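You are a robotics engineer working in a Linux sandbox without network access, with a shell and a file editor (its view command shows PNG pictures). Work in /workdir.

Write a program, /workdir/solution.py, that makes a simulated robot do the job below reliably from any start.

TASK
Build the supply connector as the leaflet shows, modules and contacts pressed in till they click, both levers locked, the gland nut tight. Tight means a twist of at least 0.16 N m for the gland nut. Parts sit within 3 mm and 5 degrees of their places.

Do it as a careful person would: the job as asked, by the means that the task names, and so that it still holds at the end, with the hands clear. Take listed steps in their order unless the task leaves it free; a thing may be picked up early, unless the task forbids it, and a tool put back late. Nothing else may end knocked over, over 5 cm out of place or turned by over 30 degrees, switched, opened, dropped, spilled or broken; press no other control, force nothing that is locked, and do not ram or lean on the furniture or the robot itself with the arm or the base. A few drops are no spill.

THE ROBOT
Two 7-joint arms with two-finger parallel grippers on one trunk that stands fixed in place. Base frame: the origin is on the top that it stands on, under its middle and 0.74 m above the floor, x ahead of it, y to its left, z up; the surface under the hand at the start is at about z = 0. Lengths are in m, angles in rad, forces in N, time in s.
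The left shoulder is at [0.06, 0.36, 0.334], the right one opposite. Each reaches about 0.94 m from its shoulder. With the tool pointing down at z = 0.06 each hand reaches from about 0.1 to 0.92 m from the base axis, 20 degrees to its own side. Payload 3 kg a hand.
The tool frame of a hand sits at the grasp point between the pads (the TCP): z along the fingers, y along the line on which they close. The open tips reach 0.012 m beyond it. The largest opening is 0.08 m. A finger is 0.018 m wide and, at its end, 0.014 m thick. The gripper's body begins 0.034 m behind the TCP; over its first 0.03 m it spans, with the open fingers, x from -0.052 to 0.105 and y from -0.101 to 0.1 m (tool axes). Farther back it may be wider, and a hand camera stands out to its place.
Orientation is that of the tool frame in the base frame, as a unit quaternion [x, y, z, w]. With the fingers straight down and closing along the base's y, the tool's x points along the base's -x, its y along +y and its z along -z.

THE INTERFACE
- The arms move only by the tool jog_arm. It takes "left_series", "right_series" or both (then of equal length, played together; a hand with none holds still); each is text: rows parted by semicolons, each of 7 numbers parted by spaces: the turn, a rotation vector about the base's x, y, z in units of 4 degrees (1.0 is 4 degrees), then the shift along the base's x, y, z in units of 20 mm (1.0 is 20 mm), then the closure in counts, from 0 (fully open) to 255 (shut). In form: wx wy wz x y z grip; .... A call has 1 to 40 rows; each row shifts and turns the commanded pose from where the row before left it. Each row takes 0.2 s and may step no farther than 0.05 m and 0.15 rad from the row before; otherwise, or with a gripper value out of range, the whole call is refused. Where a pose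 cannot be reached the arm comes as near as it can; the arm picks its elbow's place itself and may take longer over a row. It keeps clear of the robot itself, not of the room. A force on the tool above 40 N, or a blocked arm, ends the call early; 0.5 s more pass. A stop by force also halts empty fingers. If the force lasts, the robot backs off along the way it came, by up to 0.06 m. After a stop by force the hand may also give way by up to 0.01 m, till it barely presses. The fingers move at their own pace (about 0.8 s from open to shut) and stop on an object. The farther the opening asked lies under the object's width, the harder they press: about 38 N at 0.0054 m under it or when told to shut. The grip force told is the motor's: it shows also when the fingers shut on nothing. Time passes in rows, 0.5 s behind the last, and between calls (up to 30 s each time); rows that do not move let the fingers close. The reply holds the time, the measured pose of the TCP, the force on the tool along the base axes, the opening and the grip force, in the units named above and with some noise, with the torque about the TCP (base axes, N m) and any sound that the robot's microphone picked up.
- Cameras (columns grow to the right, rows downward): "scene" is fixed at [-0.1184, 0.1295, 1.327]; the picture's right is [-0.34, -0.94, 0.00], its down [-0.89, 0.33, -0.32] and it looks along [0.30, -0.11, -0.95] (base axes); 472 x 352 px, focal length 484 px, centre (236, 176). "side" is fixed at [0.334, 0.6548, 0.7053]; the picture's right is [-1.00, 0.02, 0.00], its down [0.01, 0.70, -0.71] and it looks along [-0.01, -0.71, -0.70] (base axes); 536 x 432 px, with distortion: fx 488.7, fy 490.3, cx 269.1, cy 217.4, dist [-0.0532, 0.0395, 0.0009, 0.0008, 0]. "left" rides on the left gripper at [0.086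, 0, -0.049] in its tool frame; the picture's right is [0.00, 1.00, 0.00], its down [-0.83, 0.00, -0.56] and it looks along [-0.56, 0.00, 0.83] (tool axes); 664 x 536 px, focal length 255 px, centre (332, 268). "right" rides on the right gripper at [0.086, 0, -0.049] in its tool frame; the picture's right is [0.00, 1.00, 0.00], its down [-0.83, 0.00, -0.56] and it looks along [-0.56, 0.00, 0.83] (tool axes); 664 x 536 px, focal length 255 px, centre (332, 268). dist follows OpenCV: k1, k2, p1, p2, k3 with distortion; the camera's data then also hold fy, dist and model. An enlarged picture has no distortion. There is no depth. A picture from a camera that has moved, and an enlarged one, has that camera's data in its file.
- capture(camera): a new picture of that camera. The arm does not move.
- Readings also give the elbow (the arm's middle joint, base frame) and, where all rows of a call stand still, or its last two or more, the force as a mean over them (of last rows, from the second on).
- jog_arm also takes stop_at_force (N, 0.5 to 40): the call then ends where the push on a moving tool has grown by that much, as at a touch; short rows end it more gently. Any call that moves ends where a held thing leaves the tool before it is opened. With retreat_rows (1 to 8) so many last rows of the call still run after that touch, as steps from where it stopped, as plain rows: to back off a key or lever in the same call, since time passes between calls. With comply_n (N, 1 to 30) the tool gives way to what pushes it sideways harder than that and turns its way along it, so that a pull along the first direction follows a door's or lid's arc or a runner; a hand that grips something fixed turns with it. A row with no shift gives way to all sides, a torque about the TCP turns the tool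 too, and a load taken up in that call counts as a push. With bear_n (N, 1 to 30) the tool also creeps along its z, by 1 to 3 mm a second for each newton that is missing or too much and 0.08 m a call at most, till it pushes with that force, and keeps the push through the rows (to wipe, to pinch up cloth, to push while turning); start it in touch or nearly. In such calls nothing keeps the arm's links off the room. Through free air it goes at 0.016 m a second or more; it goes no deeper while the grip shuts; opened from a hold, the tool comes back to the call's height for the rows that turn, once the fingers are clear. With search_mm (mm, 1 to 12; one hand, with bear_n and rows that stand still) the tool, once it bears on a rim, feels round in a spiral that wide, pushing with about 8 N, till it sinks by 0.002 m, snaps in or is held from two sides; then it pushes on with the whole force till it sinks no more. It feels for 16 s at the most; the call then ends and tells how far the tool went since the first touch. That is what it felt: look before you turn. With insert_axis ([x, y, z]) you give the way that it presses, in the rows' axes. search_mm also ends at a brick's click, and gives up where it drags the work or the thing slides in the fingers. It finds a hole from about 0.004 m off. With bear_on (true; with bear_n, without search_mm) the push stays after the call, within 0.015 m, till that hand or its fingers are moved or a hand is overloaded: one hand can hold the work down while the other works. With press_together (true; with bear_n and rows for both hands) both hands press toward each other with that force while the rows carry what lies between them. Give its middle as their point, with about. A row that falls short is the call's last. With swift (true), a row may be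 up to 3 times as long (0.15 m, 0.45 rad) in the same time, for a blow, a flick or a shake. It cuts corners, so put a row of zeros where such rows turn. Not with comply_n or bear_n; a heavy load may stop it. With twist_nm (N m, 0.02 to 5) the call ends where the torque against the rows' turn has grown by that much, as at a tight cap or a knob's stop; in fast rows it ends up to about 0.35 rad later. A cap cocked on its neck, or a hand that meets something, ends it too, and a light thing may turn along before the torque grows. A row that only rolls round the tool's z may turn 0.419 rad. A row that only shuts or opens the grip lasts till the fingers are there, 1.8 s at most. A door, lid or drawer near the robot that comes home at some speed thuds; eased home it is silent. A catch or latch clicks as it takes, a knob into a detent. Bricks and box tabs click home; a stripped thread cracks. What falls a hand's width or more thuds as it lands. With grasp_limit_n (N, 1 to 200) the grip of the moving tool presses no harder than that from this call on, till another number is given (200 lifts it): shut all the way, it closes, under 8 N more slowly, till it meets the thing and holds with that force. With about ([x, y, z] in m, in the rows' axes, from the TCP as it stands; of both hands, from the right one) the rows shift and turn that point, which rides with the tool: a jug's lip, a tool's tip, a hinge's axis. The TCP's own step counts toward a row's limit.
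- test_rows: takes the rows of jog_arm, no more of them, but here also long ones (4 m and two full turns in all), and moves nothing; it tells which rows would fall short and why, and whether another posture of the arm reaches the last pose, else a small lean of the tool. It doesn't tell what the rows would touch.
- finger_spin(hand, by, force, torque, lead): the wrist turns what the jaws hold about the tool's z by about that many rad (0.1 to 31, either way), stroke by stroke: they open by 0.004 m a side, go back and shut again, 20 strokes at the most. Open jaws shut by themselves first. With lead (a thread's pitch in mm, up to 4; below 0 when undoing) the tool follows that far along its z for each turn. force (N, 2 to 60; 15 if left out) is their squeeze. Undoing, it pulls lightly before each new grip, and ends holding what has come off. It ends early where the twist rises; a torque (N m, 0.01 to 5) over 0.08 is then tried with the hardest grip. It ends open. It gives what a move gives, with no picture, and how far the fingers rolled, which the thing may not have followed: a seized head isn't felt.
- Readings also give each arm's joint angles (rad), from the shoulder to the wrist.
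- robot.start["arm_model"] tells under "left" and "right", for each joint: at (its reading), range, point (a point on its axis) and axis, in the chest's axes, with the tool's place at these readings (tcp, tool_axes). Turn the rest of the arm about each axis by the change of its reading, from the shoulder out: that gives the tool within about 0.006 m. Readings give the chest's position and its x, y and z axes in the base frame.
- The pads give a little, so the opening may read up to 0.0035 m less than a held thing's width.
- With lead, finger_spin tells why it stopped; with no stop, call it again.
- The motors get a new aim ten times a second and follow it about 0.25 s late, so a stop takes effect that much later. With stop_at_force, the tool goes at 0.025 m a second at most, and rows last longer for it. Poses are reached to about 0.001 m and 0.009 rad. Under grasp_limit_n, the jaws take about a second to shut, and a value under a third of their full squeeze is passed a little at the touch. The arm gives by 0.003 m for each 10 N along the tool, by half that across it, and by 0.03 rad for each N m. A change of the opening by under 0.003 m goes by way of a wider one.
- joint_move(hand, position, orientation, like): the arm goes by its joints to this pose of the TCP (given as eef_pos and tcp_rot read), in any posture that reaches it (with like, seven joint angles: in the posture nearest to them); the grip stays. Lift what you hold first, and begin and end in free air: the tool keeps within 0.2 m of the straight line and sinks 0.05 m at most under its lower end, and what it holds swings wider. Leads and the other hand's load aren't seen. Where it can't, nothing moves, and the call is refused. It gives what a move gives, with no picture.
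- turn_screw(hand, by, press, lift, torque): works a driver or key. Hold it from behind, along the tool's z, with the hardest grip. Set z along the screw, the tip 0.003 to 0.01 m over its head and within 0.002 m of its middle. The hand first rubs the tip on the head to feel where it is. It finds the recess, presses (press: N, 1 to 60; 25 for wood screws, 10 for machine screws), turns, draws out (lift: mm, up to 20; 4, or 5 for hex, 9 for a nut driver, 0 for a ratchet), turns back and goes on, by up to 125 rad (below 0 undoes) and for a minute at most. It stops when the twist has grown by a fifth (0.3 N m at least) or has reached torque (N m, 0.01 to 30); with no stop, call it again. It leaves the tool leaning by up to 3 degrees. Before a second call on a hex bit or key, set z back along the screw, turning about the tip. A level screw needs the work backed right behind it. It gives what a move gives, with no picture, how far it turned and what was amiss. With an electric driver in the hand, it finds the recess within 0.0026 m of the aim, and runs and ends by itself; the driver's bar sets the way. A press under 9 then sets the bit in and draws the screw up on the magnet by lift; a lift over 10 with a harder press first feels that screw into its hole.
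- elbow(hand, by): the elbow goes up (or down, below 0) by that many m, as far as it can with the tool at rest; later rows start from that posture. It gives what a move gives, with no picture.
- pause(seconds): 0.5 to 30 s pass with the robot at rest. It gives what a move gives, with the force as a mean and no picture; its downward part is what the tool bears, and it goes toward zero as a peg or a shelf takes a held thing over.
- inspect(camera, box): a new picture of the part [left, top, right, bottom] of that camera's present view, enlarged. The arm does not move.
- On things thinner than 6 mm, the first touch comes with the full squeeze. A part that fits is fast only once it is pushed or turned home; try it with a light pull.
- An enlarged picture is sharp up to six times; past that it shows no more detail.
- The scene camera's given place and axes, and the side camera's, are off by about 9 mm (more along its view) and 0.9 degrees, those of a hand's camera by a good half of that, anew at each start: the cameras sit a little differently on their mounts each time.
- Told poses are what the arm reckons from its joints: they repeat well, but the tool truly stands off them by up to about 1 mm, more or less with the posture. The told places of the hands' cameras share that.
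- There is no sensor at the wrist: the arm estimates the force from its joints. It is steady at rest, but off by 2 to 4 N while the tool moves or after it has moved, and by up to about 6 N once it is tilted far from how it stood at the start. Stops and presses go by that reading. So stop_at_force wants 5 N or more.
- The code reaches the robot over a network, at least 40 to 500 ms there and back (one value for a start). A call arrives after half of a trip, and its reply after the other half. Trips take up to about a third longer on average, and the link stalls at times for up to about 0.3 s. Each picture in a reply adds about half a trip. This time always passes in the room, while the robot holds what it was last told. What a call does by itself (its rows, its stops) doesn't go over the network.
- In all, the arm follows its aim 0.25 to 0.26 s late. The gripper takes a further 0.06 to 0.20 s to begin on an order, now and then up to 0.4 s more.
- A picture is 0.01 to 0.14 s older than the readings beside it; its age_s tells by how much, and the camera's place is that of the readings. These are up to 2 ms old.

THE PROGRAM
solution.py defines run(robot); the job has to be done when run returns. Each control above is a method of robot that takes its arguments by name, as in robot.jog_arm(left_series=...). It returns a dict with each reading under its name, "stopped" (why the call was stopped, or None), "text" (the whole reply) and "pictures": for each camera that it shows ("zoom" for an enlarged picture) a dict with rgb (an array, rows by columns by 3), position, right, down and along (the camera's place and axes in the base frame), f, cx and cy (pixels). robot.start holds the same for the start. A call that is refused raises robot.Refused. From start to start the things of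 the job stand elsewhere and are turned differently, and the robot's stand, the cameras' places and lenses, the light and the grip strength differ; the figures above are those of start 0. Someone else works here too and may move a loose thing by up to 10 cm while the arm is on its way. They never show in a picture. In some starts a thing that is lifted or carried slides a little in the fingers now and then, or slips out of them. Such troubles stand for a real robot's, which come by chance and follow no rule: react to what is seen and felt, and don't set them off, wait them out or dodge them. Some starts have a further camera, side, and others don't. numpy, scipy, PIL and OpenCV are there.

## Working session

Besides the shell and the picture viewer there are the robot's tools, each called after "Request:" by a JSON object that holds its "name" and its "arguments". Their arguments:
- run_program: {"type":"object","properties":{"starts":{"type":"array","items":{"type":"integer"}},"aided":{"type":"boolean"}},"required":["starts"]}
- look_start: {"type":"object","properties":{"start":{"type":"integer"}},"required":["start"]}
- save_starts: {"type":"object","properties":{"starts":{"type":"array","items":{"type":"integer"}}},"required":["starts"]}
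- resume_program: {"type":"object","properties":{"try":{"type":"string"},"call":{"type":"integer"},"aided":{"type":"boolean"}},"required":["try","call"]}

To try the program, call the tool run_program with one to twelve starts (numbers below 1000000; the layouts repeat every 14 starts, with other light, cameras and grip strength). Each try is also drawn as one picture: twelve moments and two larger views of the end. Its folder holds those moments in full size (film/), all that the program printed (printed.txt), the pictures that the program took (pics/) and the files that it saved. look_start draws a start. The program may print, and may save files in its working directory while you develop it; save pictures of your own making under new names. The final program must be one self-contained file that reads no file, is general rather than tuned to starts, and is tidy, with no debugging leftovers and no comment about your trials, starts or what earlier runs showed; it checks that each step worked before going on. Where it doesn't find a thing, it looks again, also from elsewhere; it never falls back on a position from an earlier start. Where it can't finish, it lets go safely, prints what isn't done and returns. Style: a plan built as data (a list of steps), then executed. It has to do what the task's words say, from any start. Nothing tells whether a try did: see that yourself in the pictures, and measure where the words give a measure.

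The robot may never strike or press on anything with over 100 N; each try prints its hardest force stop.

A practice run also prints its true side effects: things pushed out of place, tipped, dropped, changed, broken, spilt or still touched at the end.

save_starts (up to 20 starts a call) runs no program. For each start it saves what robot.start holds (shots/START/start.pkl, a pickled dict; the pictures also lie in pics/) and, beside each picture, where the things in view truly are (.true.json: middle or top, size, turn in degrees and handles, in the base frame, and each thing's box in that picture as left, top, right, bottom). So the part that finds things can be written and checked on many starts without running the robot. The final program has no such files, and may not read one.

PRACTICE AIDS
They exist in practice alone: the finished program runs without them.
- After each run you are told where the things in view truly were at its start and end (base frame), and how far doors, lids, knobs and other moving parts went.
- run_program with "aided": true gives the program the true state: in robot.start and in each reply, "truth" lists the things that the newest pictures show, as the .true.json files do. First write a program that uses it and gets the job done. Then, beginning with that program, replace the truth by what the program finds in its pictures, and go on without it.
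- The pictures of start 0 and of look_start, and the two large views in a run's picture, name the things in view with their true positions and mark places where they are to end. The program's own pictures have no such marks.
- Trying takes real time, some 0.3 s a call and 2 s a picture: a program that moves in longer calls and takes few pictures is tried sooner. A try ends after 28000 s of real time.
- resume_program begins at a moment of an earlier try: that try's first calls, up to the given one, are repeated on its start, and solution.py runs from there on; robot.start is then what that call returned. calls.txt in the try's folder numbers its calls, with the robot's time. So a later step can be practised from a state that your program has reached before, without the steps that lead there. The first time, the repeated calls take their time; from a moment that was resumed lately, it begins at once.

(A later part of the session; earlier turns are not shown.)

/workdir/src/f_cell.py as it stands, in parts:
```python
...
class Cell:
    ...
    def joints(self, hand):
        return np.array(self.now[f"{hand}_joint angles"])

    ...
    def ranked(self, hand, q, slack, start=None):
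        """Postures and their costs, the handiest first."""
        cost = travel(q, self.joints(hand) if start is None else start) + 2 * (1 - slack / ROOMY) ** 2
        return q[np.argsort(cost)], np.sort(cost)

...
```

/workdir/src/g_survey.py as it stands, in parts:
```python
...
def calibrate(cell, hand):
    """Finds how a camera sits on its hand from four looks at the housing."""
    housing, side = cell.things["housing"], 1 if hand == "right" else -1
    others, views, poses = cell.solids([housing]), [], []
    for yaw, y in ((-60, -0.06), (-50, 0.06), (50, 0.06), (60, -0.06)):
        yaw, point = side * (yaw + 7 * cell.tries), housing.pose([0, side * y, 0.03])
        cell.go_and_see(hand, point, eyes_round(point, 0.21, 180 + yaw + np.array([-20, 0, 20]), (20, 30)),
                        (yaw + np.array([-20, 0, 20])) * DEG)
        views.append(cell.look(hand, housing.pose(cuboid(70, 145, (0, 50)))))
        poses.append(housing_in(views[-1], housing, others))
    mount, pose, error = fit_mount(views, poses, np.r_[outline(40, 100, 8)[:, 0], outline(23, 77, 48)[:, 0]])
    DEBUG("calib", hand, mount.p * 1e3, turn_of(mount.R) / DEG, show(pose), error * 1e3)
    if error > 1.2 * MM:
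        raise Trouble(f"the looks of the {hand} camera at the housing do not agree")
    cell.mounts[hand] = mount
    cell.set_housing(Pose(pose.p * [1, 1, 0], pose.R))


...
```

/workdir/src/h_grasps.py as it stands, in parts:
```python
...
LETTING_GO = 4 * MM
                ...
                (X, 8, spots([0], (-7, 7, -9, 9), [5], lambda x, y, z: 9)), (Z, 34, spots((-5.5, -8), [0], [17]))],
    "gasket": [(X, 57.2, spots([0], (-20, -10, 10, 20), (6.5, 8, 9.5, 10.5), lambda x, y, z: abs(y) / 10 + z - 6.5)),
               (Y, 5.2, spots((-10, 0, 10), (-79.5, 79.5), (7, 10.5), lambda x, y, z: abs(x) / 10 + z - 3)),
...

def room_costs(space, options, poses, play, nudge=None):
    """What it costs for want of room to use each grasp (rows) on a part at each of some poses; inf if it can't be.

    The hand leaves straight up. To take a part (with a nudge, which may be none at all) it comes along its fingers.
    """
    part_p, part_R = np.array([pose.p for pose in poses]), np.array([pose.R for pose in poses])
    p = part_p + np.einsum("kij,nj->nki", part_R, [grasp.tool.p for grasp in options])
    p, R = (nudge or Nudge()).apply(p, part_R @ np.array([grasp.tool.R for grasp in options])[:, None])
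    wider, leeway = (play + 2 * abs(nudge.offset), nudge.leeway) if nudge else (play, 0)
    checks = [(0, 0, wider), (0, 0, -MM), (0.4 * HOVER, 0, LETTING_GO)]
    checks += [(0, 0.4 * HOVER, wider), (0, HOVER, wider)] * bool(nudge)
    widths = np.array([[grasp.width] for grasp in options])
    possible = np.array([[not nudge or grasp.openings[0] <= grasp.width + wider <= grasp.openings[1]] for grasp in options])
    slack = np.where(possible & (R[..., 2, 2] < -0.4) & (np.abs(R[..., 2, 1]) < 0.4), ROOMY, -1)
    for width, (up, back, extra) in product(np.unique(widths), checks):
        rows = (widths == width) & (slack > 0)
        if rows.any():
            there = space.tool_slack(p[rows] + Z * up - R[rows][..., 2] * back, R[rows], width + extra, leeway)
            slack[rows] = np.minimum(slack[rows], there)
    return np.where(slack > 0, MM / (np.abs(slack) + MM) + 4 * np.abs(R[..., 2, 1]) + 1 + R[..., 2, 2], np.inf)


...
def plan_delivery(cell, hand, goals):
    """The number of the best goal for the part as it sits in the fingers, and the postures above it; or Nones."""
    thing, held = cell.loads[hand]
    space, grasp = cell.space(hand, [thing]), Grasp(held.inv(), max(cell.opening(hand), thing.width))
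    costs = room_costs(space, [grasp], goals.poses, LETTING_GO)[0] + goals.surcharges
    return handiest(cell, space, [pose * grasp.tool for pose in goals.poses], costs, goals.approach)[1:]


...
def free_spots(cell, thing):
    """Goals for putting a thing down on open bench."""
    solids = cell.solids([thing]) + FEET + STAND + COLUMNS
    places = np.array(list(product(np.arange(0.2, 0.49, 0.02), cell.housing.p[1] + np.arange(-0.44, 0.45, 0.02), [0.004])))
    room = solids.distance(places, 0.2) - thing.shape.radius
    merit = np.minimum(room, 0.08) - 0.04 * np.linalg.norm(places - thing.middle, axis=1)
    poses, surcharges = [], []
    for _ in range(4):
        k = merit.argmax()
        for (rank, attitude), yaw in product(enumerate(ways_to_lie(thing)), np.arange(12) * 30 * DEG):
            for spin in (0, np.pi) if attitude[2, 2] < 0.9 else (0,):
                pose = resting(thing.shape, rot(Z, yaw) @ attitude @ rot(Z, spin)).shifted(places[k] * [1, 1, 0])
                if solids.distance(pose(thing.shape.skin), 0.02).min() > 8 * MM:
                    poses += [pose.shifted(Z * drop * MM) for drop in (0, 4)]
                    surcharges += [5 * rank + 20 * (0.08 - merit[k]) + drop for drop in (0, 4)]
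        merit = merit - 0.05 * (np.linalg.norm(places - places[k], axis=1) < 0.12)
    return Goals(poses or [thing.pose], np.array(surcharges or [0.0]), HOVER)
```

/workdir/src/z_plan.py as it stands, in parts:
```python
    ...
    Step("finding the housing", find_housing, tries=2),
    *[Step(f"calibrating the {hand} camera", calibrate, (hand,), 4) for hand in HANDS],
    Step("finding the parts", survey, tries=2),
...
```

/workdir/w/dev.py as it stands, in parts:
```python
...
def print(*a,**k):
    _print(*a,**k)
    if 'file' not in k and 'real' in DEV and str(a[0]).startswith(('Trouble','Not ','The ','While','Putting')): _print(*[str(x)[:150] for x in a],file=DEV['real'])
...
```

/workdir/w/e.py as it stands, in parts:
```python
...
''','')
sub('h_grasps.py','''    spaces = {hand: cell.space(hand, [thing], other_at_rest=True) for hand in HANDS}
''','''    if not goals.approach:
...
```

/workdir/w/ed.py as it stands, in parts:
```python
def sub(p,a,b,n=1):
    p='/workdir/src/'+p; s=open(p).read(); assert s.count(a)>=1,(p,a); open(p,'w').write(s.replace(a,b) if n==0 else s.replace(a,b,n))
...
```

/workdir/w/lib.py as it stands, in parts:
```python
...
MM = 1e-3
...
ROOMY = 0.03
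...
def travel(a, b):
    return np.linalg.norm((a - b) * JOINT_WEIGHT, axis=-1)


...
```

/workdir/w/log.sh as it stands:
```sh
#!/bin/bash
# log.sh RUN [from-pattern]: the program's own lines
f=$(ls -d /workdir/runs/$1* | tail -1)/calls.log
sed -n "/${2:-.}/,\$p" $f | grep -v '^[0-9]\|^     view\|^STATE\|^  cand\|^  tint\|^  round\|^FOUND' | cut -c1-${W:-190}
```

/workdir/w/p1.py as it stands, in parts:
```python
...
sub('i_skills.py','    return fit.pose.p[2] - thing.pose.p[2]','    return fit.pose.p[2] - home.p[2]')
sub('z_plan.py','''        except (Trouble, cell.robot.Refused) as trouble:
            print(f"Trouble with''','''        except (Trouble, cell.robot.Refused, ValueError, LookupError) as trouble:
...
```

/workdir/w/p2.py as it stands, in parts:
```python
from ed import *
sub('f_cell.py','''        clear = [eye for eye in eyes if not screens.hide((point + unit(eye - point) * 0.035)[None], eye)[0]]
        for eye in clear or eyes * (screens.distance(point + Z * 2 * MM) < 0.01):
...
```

Request:
{"name": "resume_program", "arguments": {"try": "053_start109", "call": 309}}

```text
start 109: the program ran to its end; ended at 668 s after 112 calls; force stops 0; side effects: none; picture: runs/056_start109/film.png
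truly, at the start (base frame, m): module frame middle [0.136, -0.045, 0.009], turned 103.0 degrees; red gasket middle [0.221, -0.352, 0.013], turned -86.0 degrees; connector hood middle [0.409, -0.365, 0.04], turned -170.0 degrees; blue gland plug middle [0.303, -0.498, 0.012], turned -19.0 degrees; beige signal module middle [0.384, 0.171, 0.018], turned -48.0 degrees; blue air module middle [0.087, 0.149, 0.018], turned -37.0 degrees; black power module middle [0.147, 0.195, 0.018], turned 0.0 degrees; green data module middle [0.421, 0.297, 0.018], turned 6.0 degrees; orange motor module middle [0.438, -0.052, 0.018], turned 127.0 degrees; white coax module middle [0.211, 0.162, 0.022], turned -144.0 degrees; power contact middle [0.338, 0.051, 0.017], turned 164.0 degrees; power contact middle [0.42, -0.159, 0.017], turned -18.0 degrees; gland nut middle [0.431, -0.552, 0.013], turned -94.0 degrees; connector leaflet middle [0.589, -0.061, 0.133], turned -91.0 degrees; gasket rest middle [0.221, -0.352, 0.005], turned -86.0 degrees; contact rack middle [0.37, -0.165, 0.009], turned -90.0 degrees
truly, at the end (base frame, m): module frame middle [0.256, -0.075, 0.049], turned -90.0 degrees; red gasket middle [0.255, -0.08, 0.039], turned 90.0 degrees; connector hood middle [0.256, -0.08, 0.082], turned -90.0 degrees; blue gland plug middle [0.303, -0.498, 0.012], turned -19.0 degrees; beige signal module middle [0.256, -0.028, 0.061], turned -90.0 degrees; blue air module middle [0.256, -0.048, 0.062], turned -90.0 degrees; black power module middle [0.256, -0.069, 0.061], turned 90.0 degrees; green data module middle [0.256, -0.089, 0.061], turned -91.0 degrees; orange motor module middle [0.256, -0.11, 0.061], turned 90.0 degrees; white coax module middle [0.256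, -0.131, 0.061], turned 90.0 degrees; power contact middle [0.248, -0.069, 0.08], turned -1.0 degrees; power contact middle [0.263, -0.069, 0.08], turned 41.0 degrees; gland nut middle [0.431, -0.552, 0.013], turned -94.0 degrees
truly, parts that move: left locking lever turns from 0 (shut) to 48 (open) degrees: 48 at the start, 48 to 48 on the way, 48 at the end; right locking lever turns from 0 (shut) to 48 (open) degrees: 48 at the start, 48 to 48 on the way, 48 at the end
Trouble with the gasket on the housing: the gasket is not where it was
The connector is built.
```

```bash
cd /workdir; for r in $(ls runs | tail -2); do echo "## $r"; W=170 w/log.sh $r | sed '/the hood on the housing/q' | grep -v "^host"; done
```

```text
## 055_start104
===== the gasket on the housing 0 step 14 cpu 0 rss 100
pick gasket ('right', '[  0.   -10.91   9.88] yaw -90.00 tilt 165.00', 73, np.float64(6.0), Nudge(skew=0.0, offset=0.0, leeway=0.0))
loose gasket [ 160.28 -482.93   10.01] yaw -7.32 tilt 0.00 moved [-0.3 -0.4  0. ] 0.69 250
gripped 43.2 [-0.2902 -0.4566  0.4095]
held gasket moved [-3.6  0.3 -1. ] [ 0.1 -0.   0. ] 0.60 218

Trouble with the gasket on the housing: the gasket cannot be brought there as it is held
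While clearing the right hand: the gasket cannot be brought there as it is held
While clearing the right hand: the gasket cannot be brought there as it is held
While clearing the right hand: the gasket cannot be brought there as it is held
the gasket was set down out of place
===== the gasket on the housing 1 step 14 cpu 8 rss 126
pick gasket ('right', '[ 0.   20.91  9.88] yaw 90.00 tilt 165.00', 73, np.float64(7.1), Nudge(skew=0.0, offset=0.0, leeway=0.0))
loose gasket [ 168.72 -485.83   10.36] yaw 173.17 tilt 0.00 moved [ 0.1 -2.2  0.4] 0.70 262
gripped 40.3 [0.0648 0.0901 0.1547]
held gasket moved [-4.1 -0.1 -0.7] [0.1 0.  0.1] 0.65 202

Trouble with the gasket on the housing: the gasket cannot be brought there as it is held
While clearing the right hand: the gasket cannot be brought there as it is held
While clearing the right hand: the gasket cannot be brought there as it is held
While clearing the right hand: the gasket cannot be brought there as it is held
the gasket was set down out of place
===== the gasket on the housing 2 step 14 cpu 19 rss 191
pick gasket ('right', '[  0.   -10.91  11.38] yaw -90.00 tilt 165.00', 73, np.float64(8.2), Nudge(skew=0.0, offset=0.0, leeway=0.0))
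loose gasket [ 169.56 -484.88   10.77] yaw -6.08 tilt 0.00 moved [ 0.1 -0.7  0.8] 0.70 251
gripped 38.0 [-0.4057 -0.6729  0.4454]
held gasket moved [-3.4  0.4 -0.1] [ 0.  -0.  -0.1] 0.56 206
held gasket moved [ 0.4 -0.   2.9] [ 0.1  2.3 -0.1] 0.61 211
held gasket moved [ 0.3 -0.1 -0.9] [ 0.2  0.2 -0. ] 0.63 227
held gasket moved [-0.1 -0.  -0.1] [-0.2 -0.2  0.1] 0.64 207
held gasket moved [-0.  0. -0.] [ 0.1 -0.  -0. ] 0.65 208
held gasket moved [ 0. -0.  0.] [ 0.   0.1 -0. ] 0.63 208

Trouble with the gasket on the housing: the right hand was stopped: out of reach
the gasket was set down out of place
===== the gasket on the housing 3 step 14 cpu 35 rss 191
    examined 3 level [ 254.03 -179.54   42.45] yaw 0.31 tilt 180.00 0.75 askew [ 253.99 -179.48   36.45] yaw 0.32 tilt 0.11 0.75 318
push 8 [-0.4 -0.3 -1.9] [-1.3 -1.1  1.6] 0
pressed -1.9 [-1.3 -1.1  1.6] 0
push 8 [-0.1 -0.4 -0.6] [-2.  -0.5  1.9] 0
pressed -0.6 [-2.  -0.5  1.9] 0
seated gasket [ 254.26 -181.02   35.96] yaw -0.01 tilt 0.00 [-0.2 -0.6 -0.4] 0.86 77 clicks 0
===== the hood on the housing 0 step 15 cpu 44 rss 260
## 056_start109
===== the gasket on the housing 0 step 14 cpu 0 rss 100
pick gasket None
pick gasket ('left', '[  0.  -79.5  14. ] yaw 180.00 tilt 180.00', 21, np.float64(11.9), Nudge(skew=0.0, offset=0.0, leeway=0.0))
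loose gasket [ 221.71 -351.33    9.45] yaw -175.53 tilt 0.00 moved [ 0.   0.4 -0.6] 0.70 317
gripped 3.7 [0.2834 0.5742 0.5524]
held gasket moved [-1.3 -0.3 -0.5] [-0.   0.2 -0. ] 0.60 223
pick gasket ('left', '[  0. -20.  14.] yaw 90.00 tilt 180.00', 73, np.float64(11.2), Nudge(skew=0.0, offset=0.0, leeway=0.0))
pick gasket ('left', '[  0. -20.  14.] yaw 90.00 tilt 180.00', 73, np.float64(11.2), Nudge(skew=0.0, offset=0.0, leeway=0.0))
pick gasket ('left', '[  0. -20.  14.] yaw 90.00 tilt 180.00', 73, np.float64(11.0), Nudge(skew=0.0, offset=0.0, leeway=0.0))
pick gasket ('left', '[  0. -20.  14.] yaw 90.00 tilt 180.00', 73, np.float64(11.2), Nudge(skew=0.0, offset=0.0, leeway=0.0))
held gasket moved [ 16.   -1.1 -12.7] [0.5 9.3 0.2] 0.72 199
pick gasket ('left', '[  0. -20.  14.] yaw 90.00 tilt 180.00', 73, np.float64(11.2), Nudge(skew=0.0, offset=0.0, leeway=0.0))
loose gasket [479.58 365.92   0.42] yaw 89.81 tilt 0.00 moved [-0.4  5.7  0.4] 0.23 253

Trouble with the gasket on the housing: the gasket is not where it was
===== the gasket on the housing 1 step 14 cpu 27 rss 121
pick gasket ('left', '[  0. -20.  14.] yaw 90.00 tilt 180.00', 73, np.float64(11.2), Nudge(skew=0.0, offset=0.0, leeway=0.0))
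loose gasket [479.82 379.81   0.3 ] yaw 89.86 tilt 0.00 moved [-0.3 -0.3  0.3] 0.74 253
gripped 39.0 [-0.1212  0.1386 -0.0007]
held gasket moved [-0.1  0.2  1.9] [ 0.  1. -0.] 0.58 223
held gasket moved [0.  0.  0.3] [-0.3 -0.1 -0. ] 0.53 228
held gasket moved [ 0.   0.  -2.4] [ 0.6 -0.8 -0. ] 0.48 258
held gasket moved [-0.  0. -0.] [-0.3  0.2  0. ] 0.53 251
held gasket moved [-0.  -0.  -0.3] [ 0.5  0.  -0. ] 0.53 225
in [ 0.1 -0.9  4. ] [-1.8 -2.7  1.6] lift 2.3
push 8 [ 0.3 -0.6 -0.3] [-1.4  2.2  1.7] 0
pressed -0.3 [-1.4  2.2  1.7] 0
push 8 [ 0.  -0.2 -0. ] [ 1.  -0.5  1.3] 0
pressed -0.0 [ 1.  -0.5  1.3] 0
seated gasket [256.39 -79.32  35.43] yaw -0.15 tilt 0.00 [ 0.3 -0.3 -0.8] 0.71 89 clicks 0
===== the hood on the housing 0 step 15 cpu 34 rss 204
```

```bash
cd /workdir; grep -n "def fit_mount" -A32 src/d_sight.py; python - <<'E'
import re,glob,numpy as np
for d in sorted(glob.glob('runs/04[78]_*')+glob.glob('runs/053_*')):
    L=open(d+'/calls.log').read().split('\n'); first=False; b={'left':[],'right':[]}; cal={}
    for l in L:
        m=re.match(r'\d+ t=\S+ jog_arm (\w+)',l)
        if m: hand=m[1]
        if l.startswith('calib'): cal[l.split()[1]]=l
        if l.startswith('gripped'): first=True
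        m=re.match(r'held (.*) moved \[(.*?)\] \[(.*?)\] (\S+)',l)
        if m and first:
            b[hand].append(np.array(m[2].split(),float)); first=False
    for h in cal: print(d[9:],re.sub(r'(\.\d)\d+',r'\1',cal[h][6:]),' bias',len(b[h]),np.median(b[h],0) if b[h] else '')
E
sed -n '/def calibrate/,/^def scan/p' src/g_survey.py >/dev/null; sed -n '/^class View/,/^class Marks/p' src/d_sight.py
```

```text
197:def fit_mount(views, poses, points):
198-    """How a camera sits on its hand and where a level thing stands, from where it seems to be in some views."""
199-    seen = [view.project(pose(points)) for view, pose in zip(views, poses)]
200-    spread = np.r_[4 * MM, 4 * MM, 8 * MM, [0.5 * DEG] * 3, 0.02, 0.02, 0.15 * MM, 0.1]
201-
202-    def unpacked(values):
203-        shift, angles, place, yaw = np.split(values * spread, (3, 6, 9))
204-        heading = np.arctan2(*poses[0].R[1::-1, 0])
205-        return Pose(shift, turn(angles)), Pose(poses[0].p * [1, 1, 0] + place, rot(Z, heading + yaw[0]))
206-
207-    def errors(values):
208-        mount, pose = unpacked(values)
209-        for view in views:
210-            view.pose = view.told * mount
211-        return np.concatenate([values] + [(view.project(pose(points)) - pixels).ravel()
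212-                                          * view.pixel_size(pose.p) / (0.3 * MM) for view, pixels in zip(views, seen)])
213-
214-    values = least_squares(errors, np.zeros(len(spread))).x
215-    return *unpacked(values), np.abs(errors(values)[len(spread):]).max() * 0.3 * MM
start86 left [-3.4  -2.6 -4.8] [-0.1  0.4 -0.1] [255.5 -79.5  -0.0] yaw 0.0 tilt 0.0 0.2  bias 2 [-0.15  0.   -0.5 ]
start86 right [ 3.0  1.3  -4.6 ] [ 0.3 -0.7  0.1] [254.9 -80.     0.0] yaw -0.0 tilt 0.0 0.3  bias 2 [ 0.45 -0.15 -0.45]
start87 left [ 1.0  0.0 -3.8] [-0.5  0.5  0.3] [ 254.9 -179.9   -0.0] yaw -0.1 tilt 0.0 0.3  bias 8 [ 0.15  0.   -0.5 ]
start87 right [ 1.1 -1.5 -0.4] [ 0.2  0.5  -0.6] [ 255.3 -179.9   -0.0] yaw 0.0 tilt 0.0 0.4  bias 5 [ 0.3  0.3 -0.1]
start88 left [0.9 7.7 3.7] [ 0.0 -0.0   0.1] [ 255.4 -179.4   -0.0] yaw -0.0 tilt 0.0 0.3  bias 10 [-1.7  0.7 -1.1]
start88 right [0.8 3.3 3.7] [ 0.1 -0.4  0.4 ] [ 255.1 -179.9    0.0] yaw -0.0 tilt 0.0 0.3  bias 9 [4.2 0.  8.9]
start89 left [ 1.2 -0.4 -1.1] [-0.2 -0.0  0.6] [ 255.4  -180.0   -0.0] yaw -0.0 tilt 0.0 0.2  bias 7 [-0.3 -0.2 -0.6]
start89 right [-2.3 -1.9 -1.8] [ 0.3  -0.3 -0.1] [ 254.9 -180.4    0.0] yaw 0.0 tilt 0.0 0.2  bias 7 [-0.2 -0.3  0.2]
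start93 left [-2.3  4.6 -2.7] [ 0.6 -0.1  0.1] [253.3 -30.7  -0.1] yaw -0.0 tilt 0.0 0.2  bias 8 [ 0.1   0.05 -0.45]
start93 right [ 1.8 -4.0  7.2] [ 0.5 -0.1 -0.4] [254.8 -29.7   0.0] yaw -0.0 tilt 0.0 0.5  bias 11 [-0.8  0.3  0.5]
start100 left [ 3.6 -4.6   2.9] [-0.5 -0.1 -0.2] [255.0 -80.1  -0.1] yaw 0.0 tilt 0.0 0.5  bias 9 [ 0.1 -0.4 -0.6]
start100 right [-6.3  1.3 -8.3] [-0.0  0.2 -0.0] [254.7 -80.2  -0.0] yaw -0.1 tilt 0.0 0.3  bias 5 [0.1 0.  0. ]
start104 left [ 3.5 -5.5 -3.3] [-0.1  0.0 -0.3] [ 254.7 -180.5    0.0] yaw 0.0 tilt 0.0 0.5  bias 11 [ 0.  -0.3 -0.6]
start104 right [-4.3  9.6  1.1] [ 0.6  0.1 -0.3 ] [ 254.0 -179.0    0.2] yaw 0.3 tilt 0.0 0.9  bias 6 [-3.75  0.05 -1.2 ]
start106 left [ -0.2 -10.2   5.5] [0.1 0.1  0.0] [253.9 -29.8   0.0] yaw -0.0 tilt 0.0 0.1  bias 5 [-0.3  0.2 -0.2]
start106 right [-2.0 -2.0  0.5] [-0.0 -0.4  0.6] [255.1 -30.6   0.0] yaw -0.2 tilt 0.0 0.5  bias 8 [-0.05 -0.3   0.  ]
start109 left [-0.4  -0.1 -3.3 ] [ 0.4  0.1 -0.4] [256.0 -79.5   0.0] yaw 0.0 tilt 0.0 0.2  bias 8 [-0.05  0.2  -0.4 ]
start109 right [ 2.9 -6.1  8.7] [ 0.1 -0.0  0.0] [255.7 -79.8   0.1] yaw -0.0 tilt 0.0 0.4  bias 6 [-0.25  0.1   0.3 ]
start99 left [ 4.6 -0.9 -1.9] [-0.0 -0.4 -0.1 ] [ 254.4 -180.3   -0.0] yaw -0.1 tilt 0.0 0.3  bias 9 [-0.3 -0.3 -0.6]
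start99 right [-3.9  4.2  7.8] [ 0.1 -0.2  -0.2] [ 254.1 -180.6   -0.0] yaw 0.0 tilt 0.0 0.3  bias 5 [-0.2 -0.3 -0.1]
class View:
    """A picture with the pose of its camera (axes: right, down, along) and what hides parts of it."""

    def __init__(self, picture, mount=None, blinds=None):
        axes = np.array([picture[key] for key in ("right", "down", "along")], float).T
        self.told = Pose(picture["position"], Rotation.from_matrix(axes).as_matrix())
        self.pose = self.told * (mount or Pose())
        self.rgb = np.ascontiguousarray(picture["rgb"])
        self.f, self.centre = picture["f"], np.array([picture["cx"], picture["cy"]]) - 0.5
        self.size = np.array(self.rgb.shape[1::-1])
        self.blinds = blinds or Solids()
        self.levels = {}

    def project(self, points):
        local = (np.asarray(points) - self.pose.p) @ self.pose.R
        return local[..., :2] / np.maximum(local[..., 2:], 1e-3) * self.f + self.centre

    def rays(self, pixels):
        flat = (np.asarray(pixels, float) - self.centre) / self.f
        return np.concatenate([flat, np.ones_like(flat[..., :1])], -1) @ self.pose.R.T

    def holds(self, points, border=2):
        pixels = self.project(points)
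        return ((pixels >= border) & (pixels < self.size - 1 - border)).all(-1)

    def pixel_size(self, point):
        return max((point - self.pose.p) @ self.pose.R[:, 2], 0.02) / self.f

    def sample(self, pixels, level=0):
        """Colours at an array of pixels, from the picture shrunk to a half so many times."""
        if level not in self.levels:
            image = cv2.GaussianBlur(self.rgb, (0, 0), 0.6)
            for _ in range(level):
                image = cv2.pyrDown(image)
            self.levels[level] = image
        if not pixels.size:
            return np.zeros(pixels.shape[:-1] + (3,))
        image, grid = self.levels[level], pixels.reshape(len(pixels), -1, 2) / 2 ** level
        low, high = (np.clip(corner, 0, np.subtract(image.shape[1::-1], 1)).astype(int)
                     for corner in (grid.min((0, 1)), grid.max((0, 1)) + 1))
        patch = image[low[1]:high[1] + 1, low[0]:high[0] + 1].astype(np.float32)
        colours = cv2.remap(patch, (grid - low).astype(np.float32), None, cv2.INTER_LINEAR,
                            borderMode=cv2.BORDER_REPLICATE)
        return colours.reshape(pixels.shape[:-1] + (3,))


class Marks:
```

```bash
cd /workdir; sed -n '/the gasket on the housing 2/,/the gasket on the housing 3/p' runs/055_start104/calls.log | grep -v "view\|inspect\|^  \|^pick\|FOUND" | cut -c1-330 | tail -27
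```

```text
held gasket moved [ 0.3 -0.1 -0.9] [ 0.2  0.2 -0. ] 0.63 227
host housing [ 256.18 -180.04   -0.02] yaw 0.31 tilt 0.00 moved [ 2.1 -1.  -0. ] 0.54 197
448 t=747.1 jog_arm right {'right_series': 4} p [ 256.3 -195.7   88.4] F [0.1, 1.4, 0.0] open 56.8 g 3.6  
449 t=748.5 jog_arm right {'right_series': 4} p [ 256.2 -194.9   88.1] F [0.2, 0.5, 0.5] open 56.8 g 4.1  
held gasket moved [-0.1 -0.  -0.1] [-0.2 -0.2  0.1] 0.64 207
host housing [ 255.73 -180.08    0.14] yaw 0.43 tilt 0.00 moved [ 1.7 -1.   0.1] 0.54 162
452 t=750.6 jog_arm right {'right_series': 4} p [ 256.2 -194.9   88.1] F [0.1, 0.7, 0.6] open 56.8 g 3.9  
453 t=752.0 jog_arm right {'right_series': 4} p [ 255.8 -195.8   88. ] F [0.7, 2.2, 0.6] open 56.8 g 3.7  
454 t=753.5 jog_arm right {'right_series': 4} p [ 255.8 -195.8   88. ] F [0.6, 2.2, 0.7] open 56.8 g 3.8  
held gasket moved [-0.  0. -0.] [ 0.1 -0.  -0. ] 0.65 208
host housing [ 255.71 -180.2     0.48] yaw 0.46 tilt 0.00 moved [ 1.7 -1.2  0.5] 0.53 164
457 t=755.5 jog_arm right {'right_series': 4} p [ 255.8 -195.8   88. ] F [0.6, 2.2, 0.5] open 56.8 g 4.1  
458 t=757.0 jog_arm right {'right_series': 4} p [ 255.7 -195.1   88.9] F [1.2, 1.1, 0.3] open 56.8 g 3.9  
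held gasket moved [ 0. -0.  0.] [ 0.   0.1 -0. ] 0.63 208
host housing [ 255.7  -180.18    0.48] yaw 0.43 tilt 0.00 moved [ 1.7 -1.2  0.5] 0.55 164
461 t=758.4 jog_arm right {'right_series': 5} p [ 256.2 -195.3   87.6] F [1.4, 0.8, 0.9] open 56.8 g 3.5  right hand out of reach, approached as far as the arm can: row 1 (row 1: joint 4 at its end (1 is at the shoulder); short by 0.007 m and 0.0 rad)
462 t=759.9 pause right {'seconds': 0.8} p [ 256.1 -195.3   87.6] F [1.3, 0.8, 0.9] open 56.8 g 3.9  

Trouble with the gasket on the housing: the right hand was stopped: out of reach
463 t=761.0 jog_arm right {'right_series': 18, 'stop_at_force': 6} p [ 255.9 -195.4   82.6] F [-0.3, 1.2, 0.2] open 56.8 g 4.0  right hand out of reach, approached as far as the arm can: row 2 (row 2: joint 4 at its end (1 is at the shoulder); short by 0.005 m and 0.0 rad)
464 t=762.5 pause right {'seconds': 0.8} p [ 255.9 -195.5   82.5] F [-0.3, 1.5, 0.2] open 56.8 g 4.1  
465 t=763.9 jog_arm right {'right_series': 1, 'grasp_limit_n': 200} p [ 255.9 -195.5   82.5] F [-0.6, 1.6, 0.0] open 60.9 g 0.0  
466 t=765.5 jog_arm right {'right_series': 5} p [ 256.6 -195.2  138.6] F [-0.2, 0.9, 1.6] open 60.9 g 0.0  
the gasket was set down out of place
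467 t=767.2 jog_arm right {'right_series': 5} p [ 255.5 -194.9  187.6] F [-0.7, 1.5, 0.9] open 60.9 g 0.1  
STATE 14_3 call 467
===== the gasket on the housing 3 step 14 cpu 35 rss 191
```

```bash
cd /workdir; sed -n '/the gasket on the housing 2/,/the gasket on the housing 3/p' runs/055_start104/calls.log | grep -v "view\|inspect\|^  \|^pick\|FOUND" | cut -c1-230 | tail -42 | head -16; sed -n 1,118p src/b_kin.py
```

```text
432 t=725.4 joint_move right {} p [ 166.5 -509.3   74.3] F [-0.2, 0.9, 1.0] open 73.4 g 0.1 q [-0.719, 0.293, -0.578, 2.758, -2.52, -0.459, -0.22] drift 0.05 
loose gasket [ 169.56 -484.88   10.77] yaw -6.08 tilt 0.00 moved [ 0.1 -0.7  0.8] 0.70 251
434 t=727.1 jog_arm right {'right_series': 4} p [ 167.2 -505.2   59.4] F [1.2, 0.9, 0.3] open 73.4 g 0.1  
435 t=729.8 jog_arm right {'right_series': 10, 'stop_at_force': 8} p [ 168.1 -496.4   22.5] F [0.6, 0.7, 1.2] open 73.4 g 0.0  
436 t=733.2 jog_arm right {'right_series': 1, 'grasp_limit_n': 2} p [ 168.  -496.4   22.6] F [0.0, 0.3, 3.4] open 38.0 g 2.5  
437 t=734.8 pause right {'seconds': 1.0} p [ 168.  -496.4   22.6] F [0.3, 0.9, 1.4] open 38.0 g 2.5  
gripped 38.0 [-0.4057 -0.6729  0.4454]
438 t=736.6 jog_arm right {'right_series': 6} p [ 169.5 -496.5   77.6] F [0.9, 0.8, -0.1] open 38.0 g 2.6  
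held gasket moved [-3.4  0.4 -0.1] [ 0.  -0.  -0.1] 0.56 206
440 t=738.4 joint_move right {} p [ 229.3 -482.    89.4] F [0.0, 0.3, 0.1] open 38.0 g 3.2 q [-0.59, 0.183, -0.408, 2.759, -2.548, -0.421, 0.077] drift 0.04 
441 t=739.6 joint_move right {} p [ 306.8 -517.4  142.6] F [-0.7, 0.2, 0.1] open 38.0 g 2.9 q [-0.471, 0.028, -0.387, 2.644, -2.599, -0.429, 0.295] drift 0.26 
442 t=742.3 joint_move right {} p [ 253.7 -193.3  134.2] F [-0.4, 0.2, 1.5] open 38.0 g 2.4 q [-0.213, -0.049, 0.49, 2.817, -2.375, -0.398, 1.129] drift 0.03 
held gasket moved [ 0.4 -0.   2.9] [ 0.1  2.3 -0.1] 0.61 211
host housing [ 256.1  -179.83    0.5 ] yaw 0.32 tilt 0.00 moved [ 2.1 -0.8  0.5] 0.61 313
445 t=745.0 jog_arm right {'right_series': 7} p [ 256.2 -195.7   97.2] F [0.2, 2.1, 0.7] open 55.7 g 14.5  
held gasket moved [ 0.3 -0.1 -0.9] [ 0.2  0.2 -0. ] 0.63 227


# -------------------------------------------------------------------- arms

JOINT_LOW = np.array([-2.862, -1.728, -2.862, 0.105, -2.862, -0.576, -3.648])
JOINT_HIGH = np.array([2.862, 1.728, 2.862, 3.037, 2.862, 3.124, 2.077])
SHOULDER = np.array([0.06, -0.36, 0.334])
UPPER_ARM = np.array([0.0825, 0, 0.316])
FOREARM = np.array([-0.0825, 0, 0.384])
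WRIST = np.array([-0.088, 0, 0.2068])
MIRROR = {"right": np.array([1.0, 1, 1]), "left": np.array([1.0, -1, 1])}
CAMERA = Pose([0.08585, 0, -0.04947], rot(Y, -34.21 * DEG) @ rot(Z, 90 * DEG))


def beads(a, b, radius, count):
    """Spheres (x, y, z, radius) along a line given in mm."""
    return np.c_[np.linspace(a, b, count), np.full(count, radius)] * MM


def rim(y):
    """Spheres along the rim of the wrist's drum."""
    return np.array([[29 * np.cos(angle), y, 29 * np.sin(angle), 22] for angle in np.arange(6) * 60 * DEG]) * MM


LINK_SPHERES = [
    np.r_[beads((0, 0, -190), (0, -35, -75), 57, 3), beads((0, -70, 0), (0, -40, 0), 60, 2)],
    np.r_[beads((0, 70, 0), (0, 40, 0), 60, 2), beads((0, 35, 75), (0, 0, 160), 57, 3)],
    np.r_[beads((0, 0, -110), (0, 0, -70), 57, 2), beads((42, 35, -35), (82, 55, 0), 57, 2)],
    np.r_[beads((0, -55, 0), (-42, -35, 40), 57, 2), beads((-82, 0, 80), (-82, 0, 120), 57, 2)],
    np.r_[beads((0, 0, -230), (0, 15, -205), 56, 2), beads((0, 62, -170), (0, 92, -60), 36, 5),
          beads((0, 80, 0), (0, 50, 0), 52, 2), rim(104)],
    np.r_[beads((0, 0, 0), (-45, 0, 0), 50, 2), beads((-88, 0, -45), (-88, 0, 25), 48, 3), rim(-36)],
    np.r_[beads((0, 0, -140), (0, 0, -140), 50, 1), beads((0, -72, -115), (0, 72, -115), 33, 4),
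          beads((0, -72, -65), (0, 72, -65), 35, 4), beads((-38, 0, -58), (92, 0, -62), 22, 4),
          beads((0, -45, -8), (0, 45, -8), 22, 4)],
]
LINK_OF = np.concatenate([np.full(len(spheres), link) for link, spheres in enumerate(LINK_SPHERES)])
LINK_RADII = np.concatenate(LINK_SPHERES)[:, 3]
HAND_SPHERES = np.concatenate([
    beads((0, 0, -150), (0, 0, -125), 46, 2), beads((0, -78, -122), (0, 78, -122), 24, 6),
    beads((0, -80, -80), (0, 80, -80), 25, 8), beads((0, -30, -80), (0, 30, -80), 32, 3),
    *[beads((x, -91, -46), (x, 91, -46), 12, 14) for x in (-9, 9)],
    *[beads((-43, y, -68), (-43, y, -51), 11, 2) for y in (-9, 9)],
    beads((35, 0, -86), (70, 0, -72), 9, 3), beads((92, -4, -62), (92, 4, -62), 18, 2)])
FINGER_SPHERES = np.concatenate([
    *[beads((x, y, -2), (x, y, 9), 3.6, 4) for x in (-5.6, 0, 5.6) for y in (3.5, 11)],
    *[beads((x, 13, -8), (x, 20, -21), 5, 4) for x in (-5, 5)], beads((0, 16, -27), (0, 16, -27), 11, 1)])


def link_frames(hand, q):
    """Origins and axes of the six links and the tool for joint angles q (..., 7)."""
    axes, R = [], np.eye(3)
    for joint, axis in enumerate((Z, Y, Z, Y, Z, Y, Z)):
        R = R @ rot(axis, q[..., joint])
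        axes.append(R)
    shoulder = np.broadcast_to(SHOULDER, q.shape[:-1] + (3,))
    elbow = shoulder + axes[2] @ UPPER_ARM
    wrist = elbow + axes[3] @ FOREARM
    origins = [shoulder, shoulder, shoulder + axes[2][..., 2] * UPPER_ARM[2], elbow, wrist, wrist,
               wrist + axes[5] @ WRIST]
    return [(p * MIRROR[hand], R * MIRROR[hand][:, None]) for p, R in zip(origins, axes)]


def tool_frames(hand, q):
    p, R = link_frames(hand, q)[-1]
    return p, R * MIRROR[hand]


def postures(hand, tool, count=90, last_joint=None):
    """Joint angles that put the tool at a pose, for a spread of angles of the last joint."""
    mirror = MIRROR[hand]
    q7 = np.linspace(JOINT_LOW[6], JOINT_HIGH[6], count) if last_joint is None else last_joint
    R6 = (tool.R * np.outer(mirror, mirror)) @ rot(Z, -q7)
    back = np.einsum("nji,nj->ni", R6, SHOULDER - tool.p * mirror + R6 @ WRIST)
    upper, fore = np.linalg.norm(UPPER_ARM), np.linalg.norm(FOREARM)
    cos_elbow = ((back ** 2).sum(1) - upper ** 2 - fore ** 2) / (2 * upper * fore)
    q4 = np.arccos(np.clip(cos_elbow, -1, 1)) + np.arctan2(*UPPER_ARM[::2]) - np.arctan2(*FOREARM[::2])
    seen = -(rot(Y, -q4) @ UPPER_ARM + FOREARM)
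    sin_q5 = -back[:, 1] / seen[:, 0]
    valid = (np.abs(cos_elbow) < 1) & (np.abs(sin_q5) < 1)
    near = np.arcsin(np.clip(sin_q5, -1, 1))
    found = []
    for q5 in (near, np.copysign(np.pi, near) - near):
        q6 = np.arctan2(seen[:, 0] * np.cos(q5), seen[:, 2]) - np.arctan2(back[:, 0], back[:, 2])
        q6 = (q6 + 1) % (2 * np.pi) - 1
        R3 = R6 @ rot(Y, -q6) @ rot(Z, -q5) @ rot(Y, -q4)
        for sign in (1, -1):
            q1 = np.arctan2(sign * R3[:, 1, 2], sign * R3[:, 0, 2])
            q2 = sign * np.arccos(np.clip(R3[:, 2, 2], -1, 1))
            q3 = np.arctan2(sign * R3[:, 2, 1], -sign * R3[:, 2, 0])
            found.append(np.c_[q1, q2, q3, q4, q5, q6, q7][valid])
    q = np.concatenate(found)
    return q[joint_room(q) > 0]


def joint_room(q):
    return np.minimum(q - JOINT_LOW, JOINT_HIGH - q).min(-1)


def follow(hand, q, tool):
    """Moves postures q (n, 7) as little as possible to a nearby tool pose; also tells which got there."""
    q = q.copy()
    twist = MIRROR[hand].prod()
    for _ in range(6):
        frames = link_frames(hand, q)
        p, R = frames[-1][0], frames[-1][1] * MIRROR[hand]
        error = np.c_[tool.p - p, 0.5 * np.cross(R.transpose(0, 2, 1), tool.R.T).sum(1)]
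        axes = np.stack([R_[..., k] for (_, R_), k in zip(frames, (2, 1, 2, 1, 2, 1, 2))], 1) * twist
        levers = p[:, None] - np.stack([origin for origin, _ in frames], 1)
        jacobian = np.concatenate([np.cross(axes, levers), axes], 2)
        normal = jacobian.transpose(0, 2, 1) @ jacobian + 1e-4 * np.eye(6)
        q += np.clip((jacobian @ np.linalg.solve(normal, error[..., None]))[..., 0], -0.3, 0.3)
    return q, (np.linalg.norm(error[:, :3], axis=1) < MM) & (np.linalg.norm(error[:, 3:], axis=1) < 0.01)


def finger_spheres(opening):
    one = FINGER_SPHERES + [0, opening / 2, 0, 0]
    return np.r_[one, one * [1, -1, 1, 1]]
```

```bash
cd /workdir/w && python - <<'E'
from ed import *
sub('g_survey.py','if error > 1.2 * MM:','if error > (0.6 + 0.2 * cell.tries) * MM:')
sub('z_plan.py','calibrate, (hand,), 4)','calibrate, (hand,), 5)')
sub('f_cell.py','''        """Postures and their costs, the handiest first."""
        cost = travel(q, self.joints(hand) if start is None else start) + 2 * (1 - slack / ROOMY) ** 2
''','''        """Postures and their costs, the handiest first; a wrist that is bent backwards is close to its stops."""
        cost = travel(q, self.joints(hand) if start is None else start) + 2 * (1 - slack / ROOMY) ** 2 + 3 * (q[:, 5] < 0)
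''')
sub('h_grasps.py','def room_costs(space, options, poses, play, nudge=None):','def room_costs(space, options, poses, play, nudge=None, leeway=0.0):')
sub('h_grasps.py','if nudge else (play, 0)','if nudge else (play, leeway)')
sub('h_grasps.py','''    costs = room_costs(space, [grasp], goals.poses, LETTING_GO)[0] + goals.surcharges
''','''    safe, tight = (room_costs(space, [grasp], goals.poses, LETTING_GO, leeway=leeway)[0] for leeway in (0, 2.5 * MM))
    costs = np.minimum(safe, tight + 3) + goals.surcharges
''')
sub('h_grasps.py','''for drop in (0, 4)]
                    surcharges += [5 * rank + 20 * (0.08 - merit[k]) + drop for drop in (0, 4)]''','''for drop in drops]
                    surcharges += [5 * rank + 20 * (0.08 - merit[k]) + drop for drop in drops]''')
sub('h_grasps.py','''    poses, surcharges = [], []
    for _ in range(4):''','''    poses, surcharges, drops = [], [], (0, 4, 8) if thing.kind == "gasket" else (0, 4)
    for _ in range(4):''')
sub('h_grasps.py','(-20, -10, 10, 20), (6.5, 8, 9.5, 10.5), lambda x, y, z: abs(y) / 10 + z - 6.5)','(-24, -20, -10, 10, 20, 24), (6.5, 8, 9.5, 10.5), lambda x, y, z: abs(y) / 15 + z - 6.5)')
E
./build.sh; cat t31.py; cat t46.py
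```

```text
from t30 import *
import time,sys
lib.DEBUG=lambda *a:None
for k in map(int,sys.argv[1:]):
    cell=cell_of(k); out=[]
    for st in PLAN[5:]:
        if st.action is not fit_part: continue
        n,h,s=st.arguments; th=cell.things[n]; t=time.time(); txt=''
        for _ in range(3):
            goals=seat_goals(th,cell.things[h].pose*s); pk=plan_pick(cell,th,goals)
            if pk: 
                g=pk.grasp; cell.loads[pk.hand]=th,g.tool.inv(); th.width=g.width; cell.now[pk.hand+'_opening']=g.width
                cell.robot.q[pk.hand]=pk.postures[0]; cell.now[pk.hand+'_joint angles']=pk.postures[0]
                num,q=plan_delivery(cell,pk.hand,goals); cell.loads[pk.hand]=None; cell.robot.q[pk.hand]=REST_POSTURE; cell.note(cell.robot.reply())
                lean=np.arccos(-g.tool.R[2,2])/DEG
                txt+=('F' if abs(pk.postures[0][4])>1.9 else '')+('z%.0f'%(g.tool.p[2]*1e3-3.5) if n=='gasket' else '')+'%s%d/w%d+%d/l%s'%(pk.hand[0],round(lean),g.width*1e3,round((pk.opening-g.width)*1e3),'X' if num is None else '%.0f'%((goals.poses[num].p[2]-(cell.things[h].pose*s).p[2])*1e3)); break
            goals=free_spots(cell,th)
            for nd in NUDGES:
                pk=plan_pick(cell,th,goals,nd)
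                if pk: break
            if not pk: txt+='IMPOSSIBLE'; break
            g=pk.grasp; cell.loads[pk.hand]=th,g.tool.inv(); th.width=g.width; cell.now[pk.hand+'_opening']=g.width
            th.seat=cell.things[h].pose*s; th.pose=pk.pose; goals=stepping_stones(cell,pk.hand); num,q=plan_delivery(cell,pk.hand,goals); cell.loads[pk.hand]=None; cell.note(cell.robot.reply())
            txt+='s%d,%d'%(round(nd.skew/DEG),nd.offset*1e3)+'RE[%s%d/w%d+%d]'%(pk.hand[0],round(np.arccos(-g.tool.R[2,2])/DEG),g.width*1e3,round((pk.opening-g.width)*1e3)); th.pose=goals.poses[num]; th.pose=th.pose.shifted(-Z*th.solids().lowest()); txt+='@%s%s'%((th.pose.p[:2]*1e3).round(),'!' if len(goals.poses)==1 else '?')
        out.append('%s:%s%s'%(n[:4],txt,'(%ds)'%(time.time()-t) if time.time()-t>3 else '')); seat(cell,st)
    print(k,' '.join(out),flush=True)
from t30 import *
import dbg
def cell_at(r,tag):
    d,calls,n,now,pics=pickle.load(open(dbg.run_dir(r)+'/s%s.pkl'%tag,'rb'))
    def dec(x):
        if isinstance(x,dict): return {k:dec(v) for k,v in x.items()}
        if isinstance(x,tuple):
            if x[0]=='Pose': return Pose(x[1],x[2])
            if x[0]=='Thing': return Thing(**dec(x[1]))
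            return tuple(dec(v) for v in x[1])
        return x
    class R: start={**now,'pictures':pics}; Refused=RuntimeError
    cell=Cell(R); cell.__dict__.update(dec(d)); return cell
if __name__=='__main__':
  for tag in ('18_0','18_1'):
    cell=cell_at('039',tag); sp=cell.space('right'); q=cell.joints('right')[None]
    print(q,sp.arm_slack(q),sp.tool_slack(*tool_frames('right',q)), cell.tool('right').p)
    c=arm_spheres(link_frames('right',q))[0]
    for n,t in list(cell.things.items()):
        d=t.solids().distance(c)-LINK_RADII
        if d[LINK_OF<6].min()<.03: print(n,[int(d[LINK_OF==k].min()*1e3) for k in range(7)])
    print([int((FEET.distance(c)-LINK_RADII)[LINK_OF==k].min()*1e3) for k in range(7)])
```

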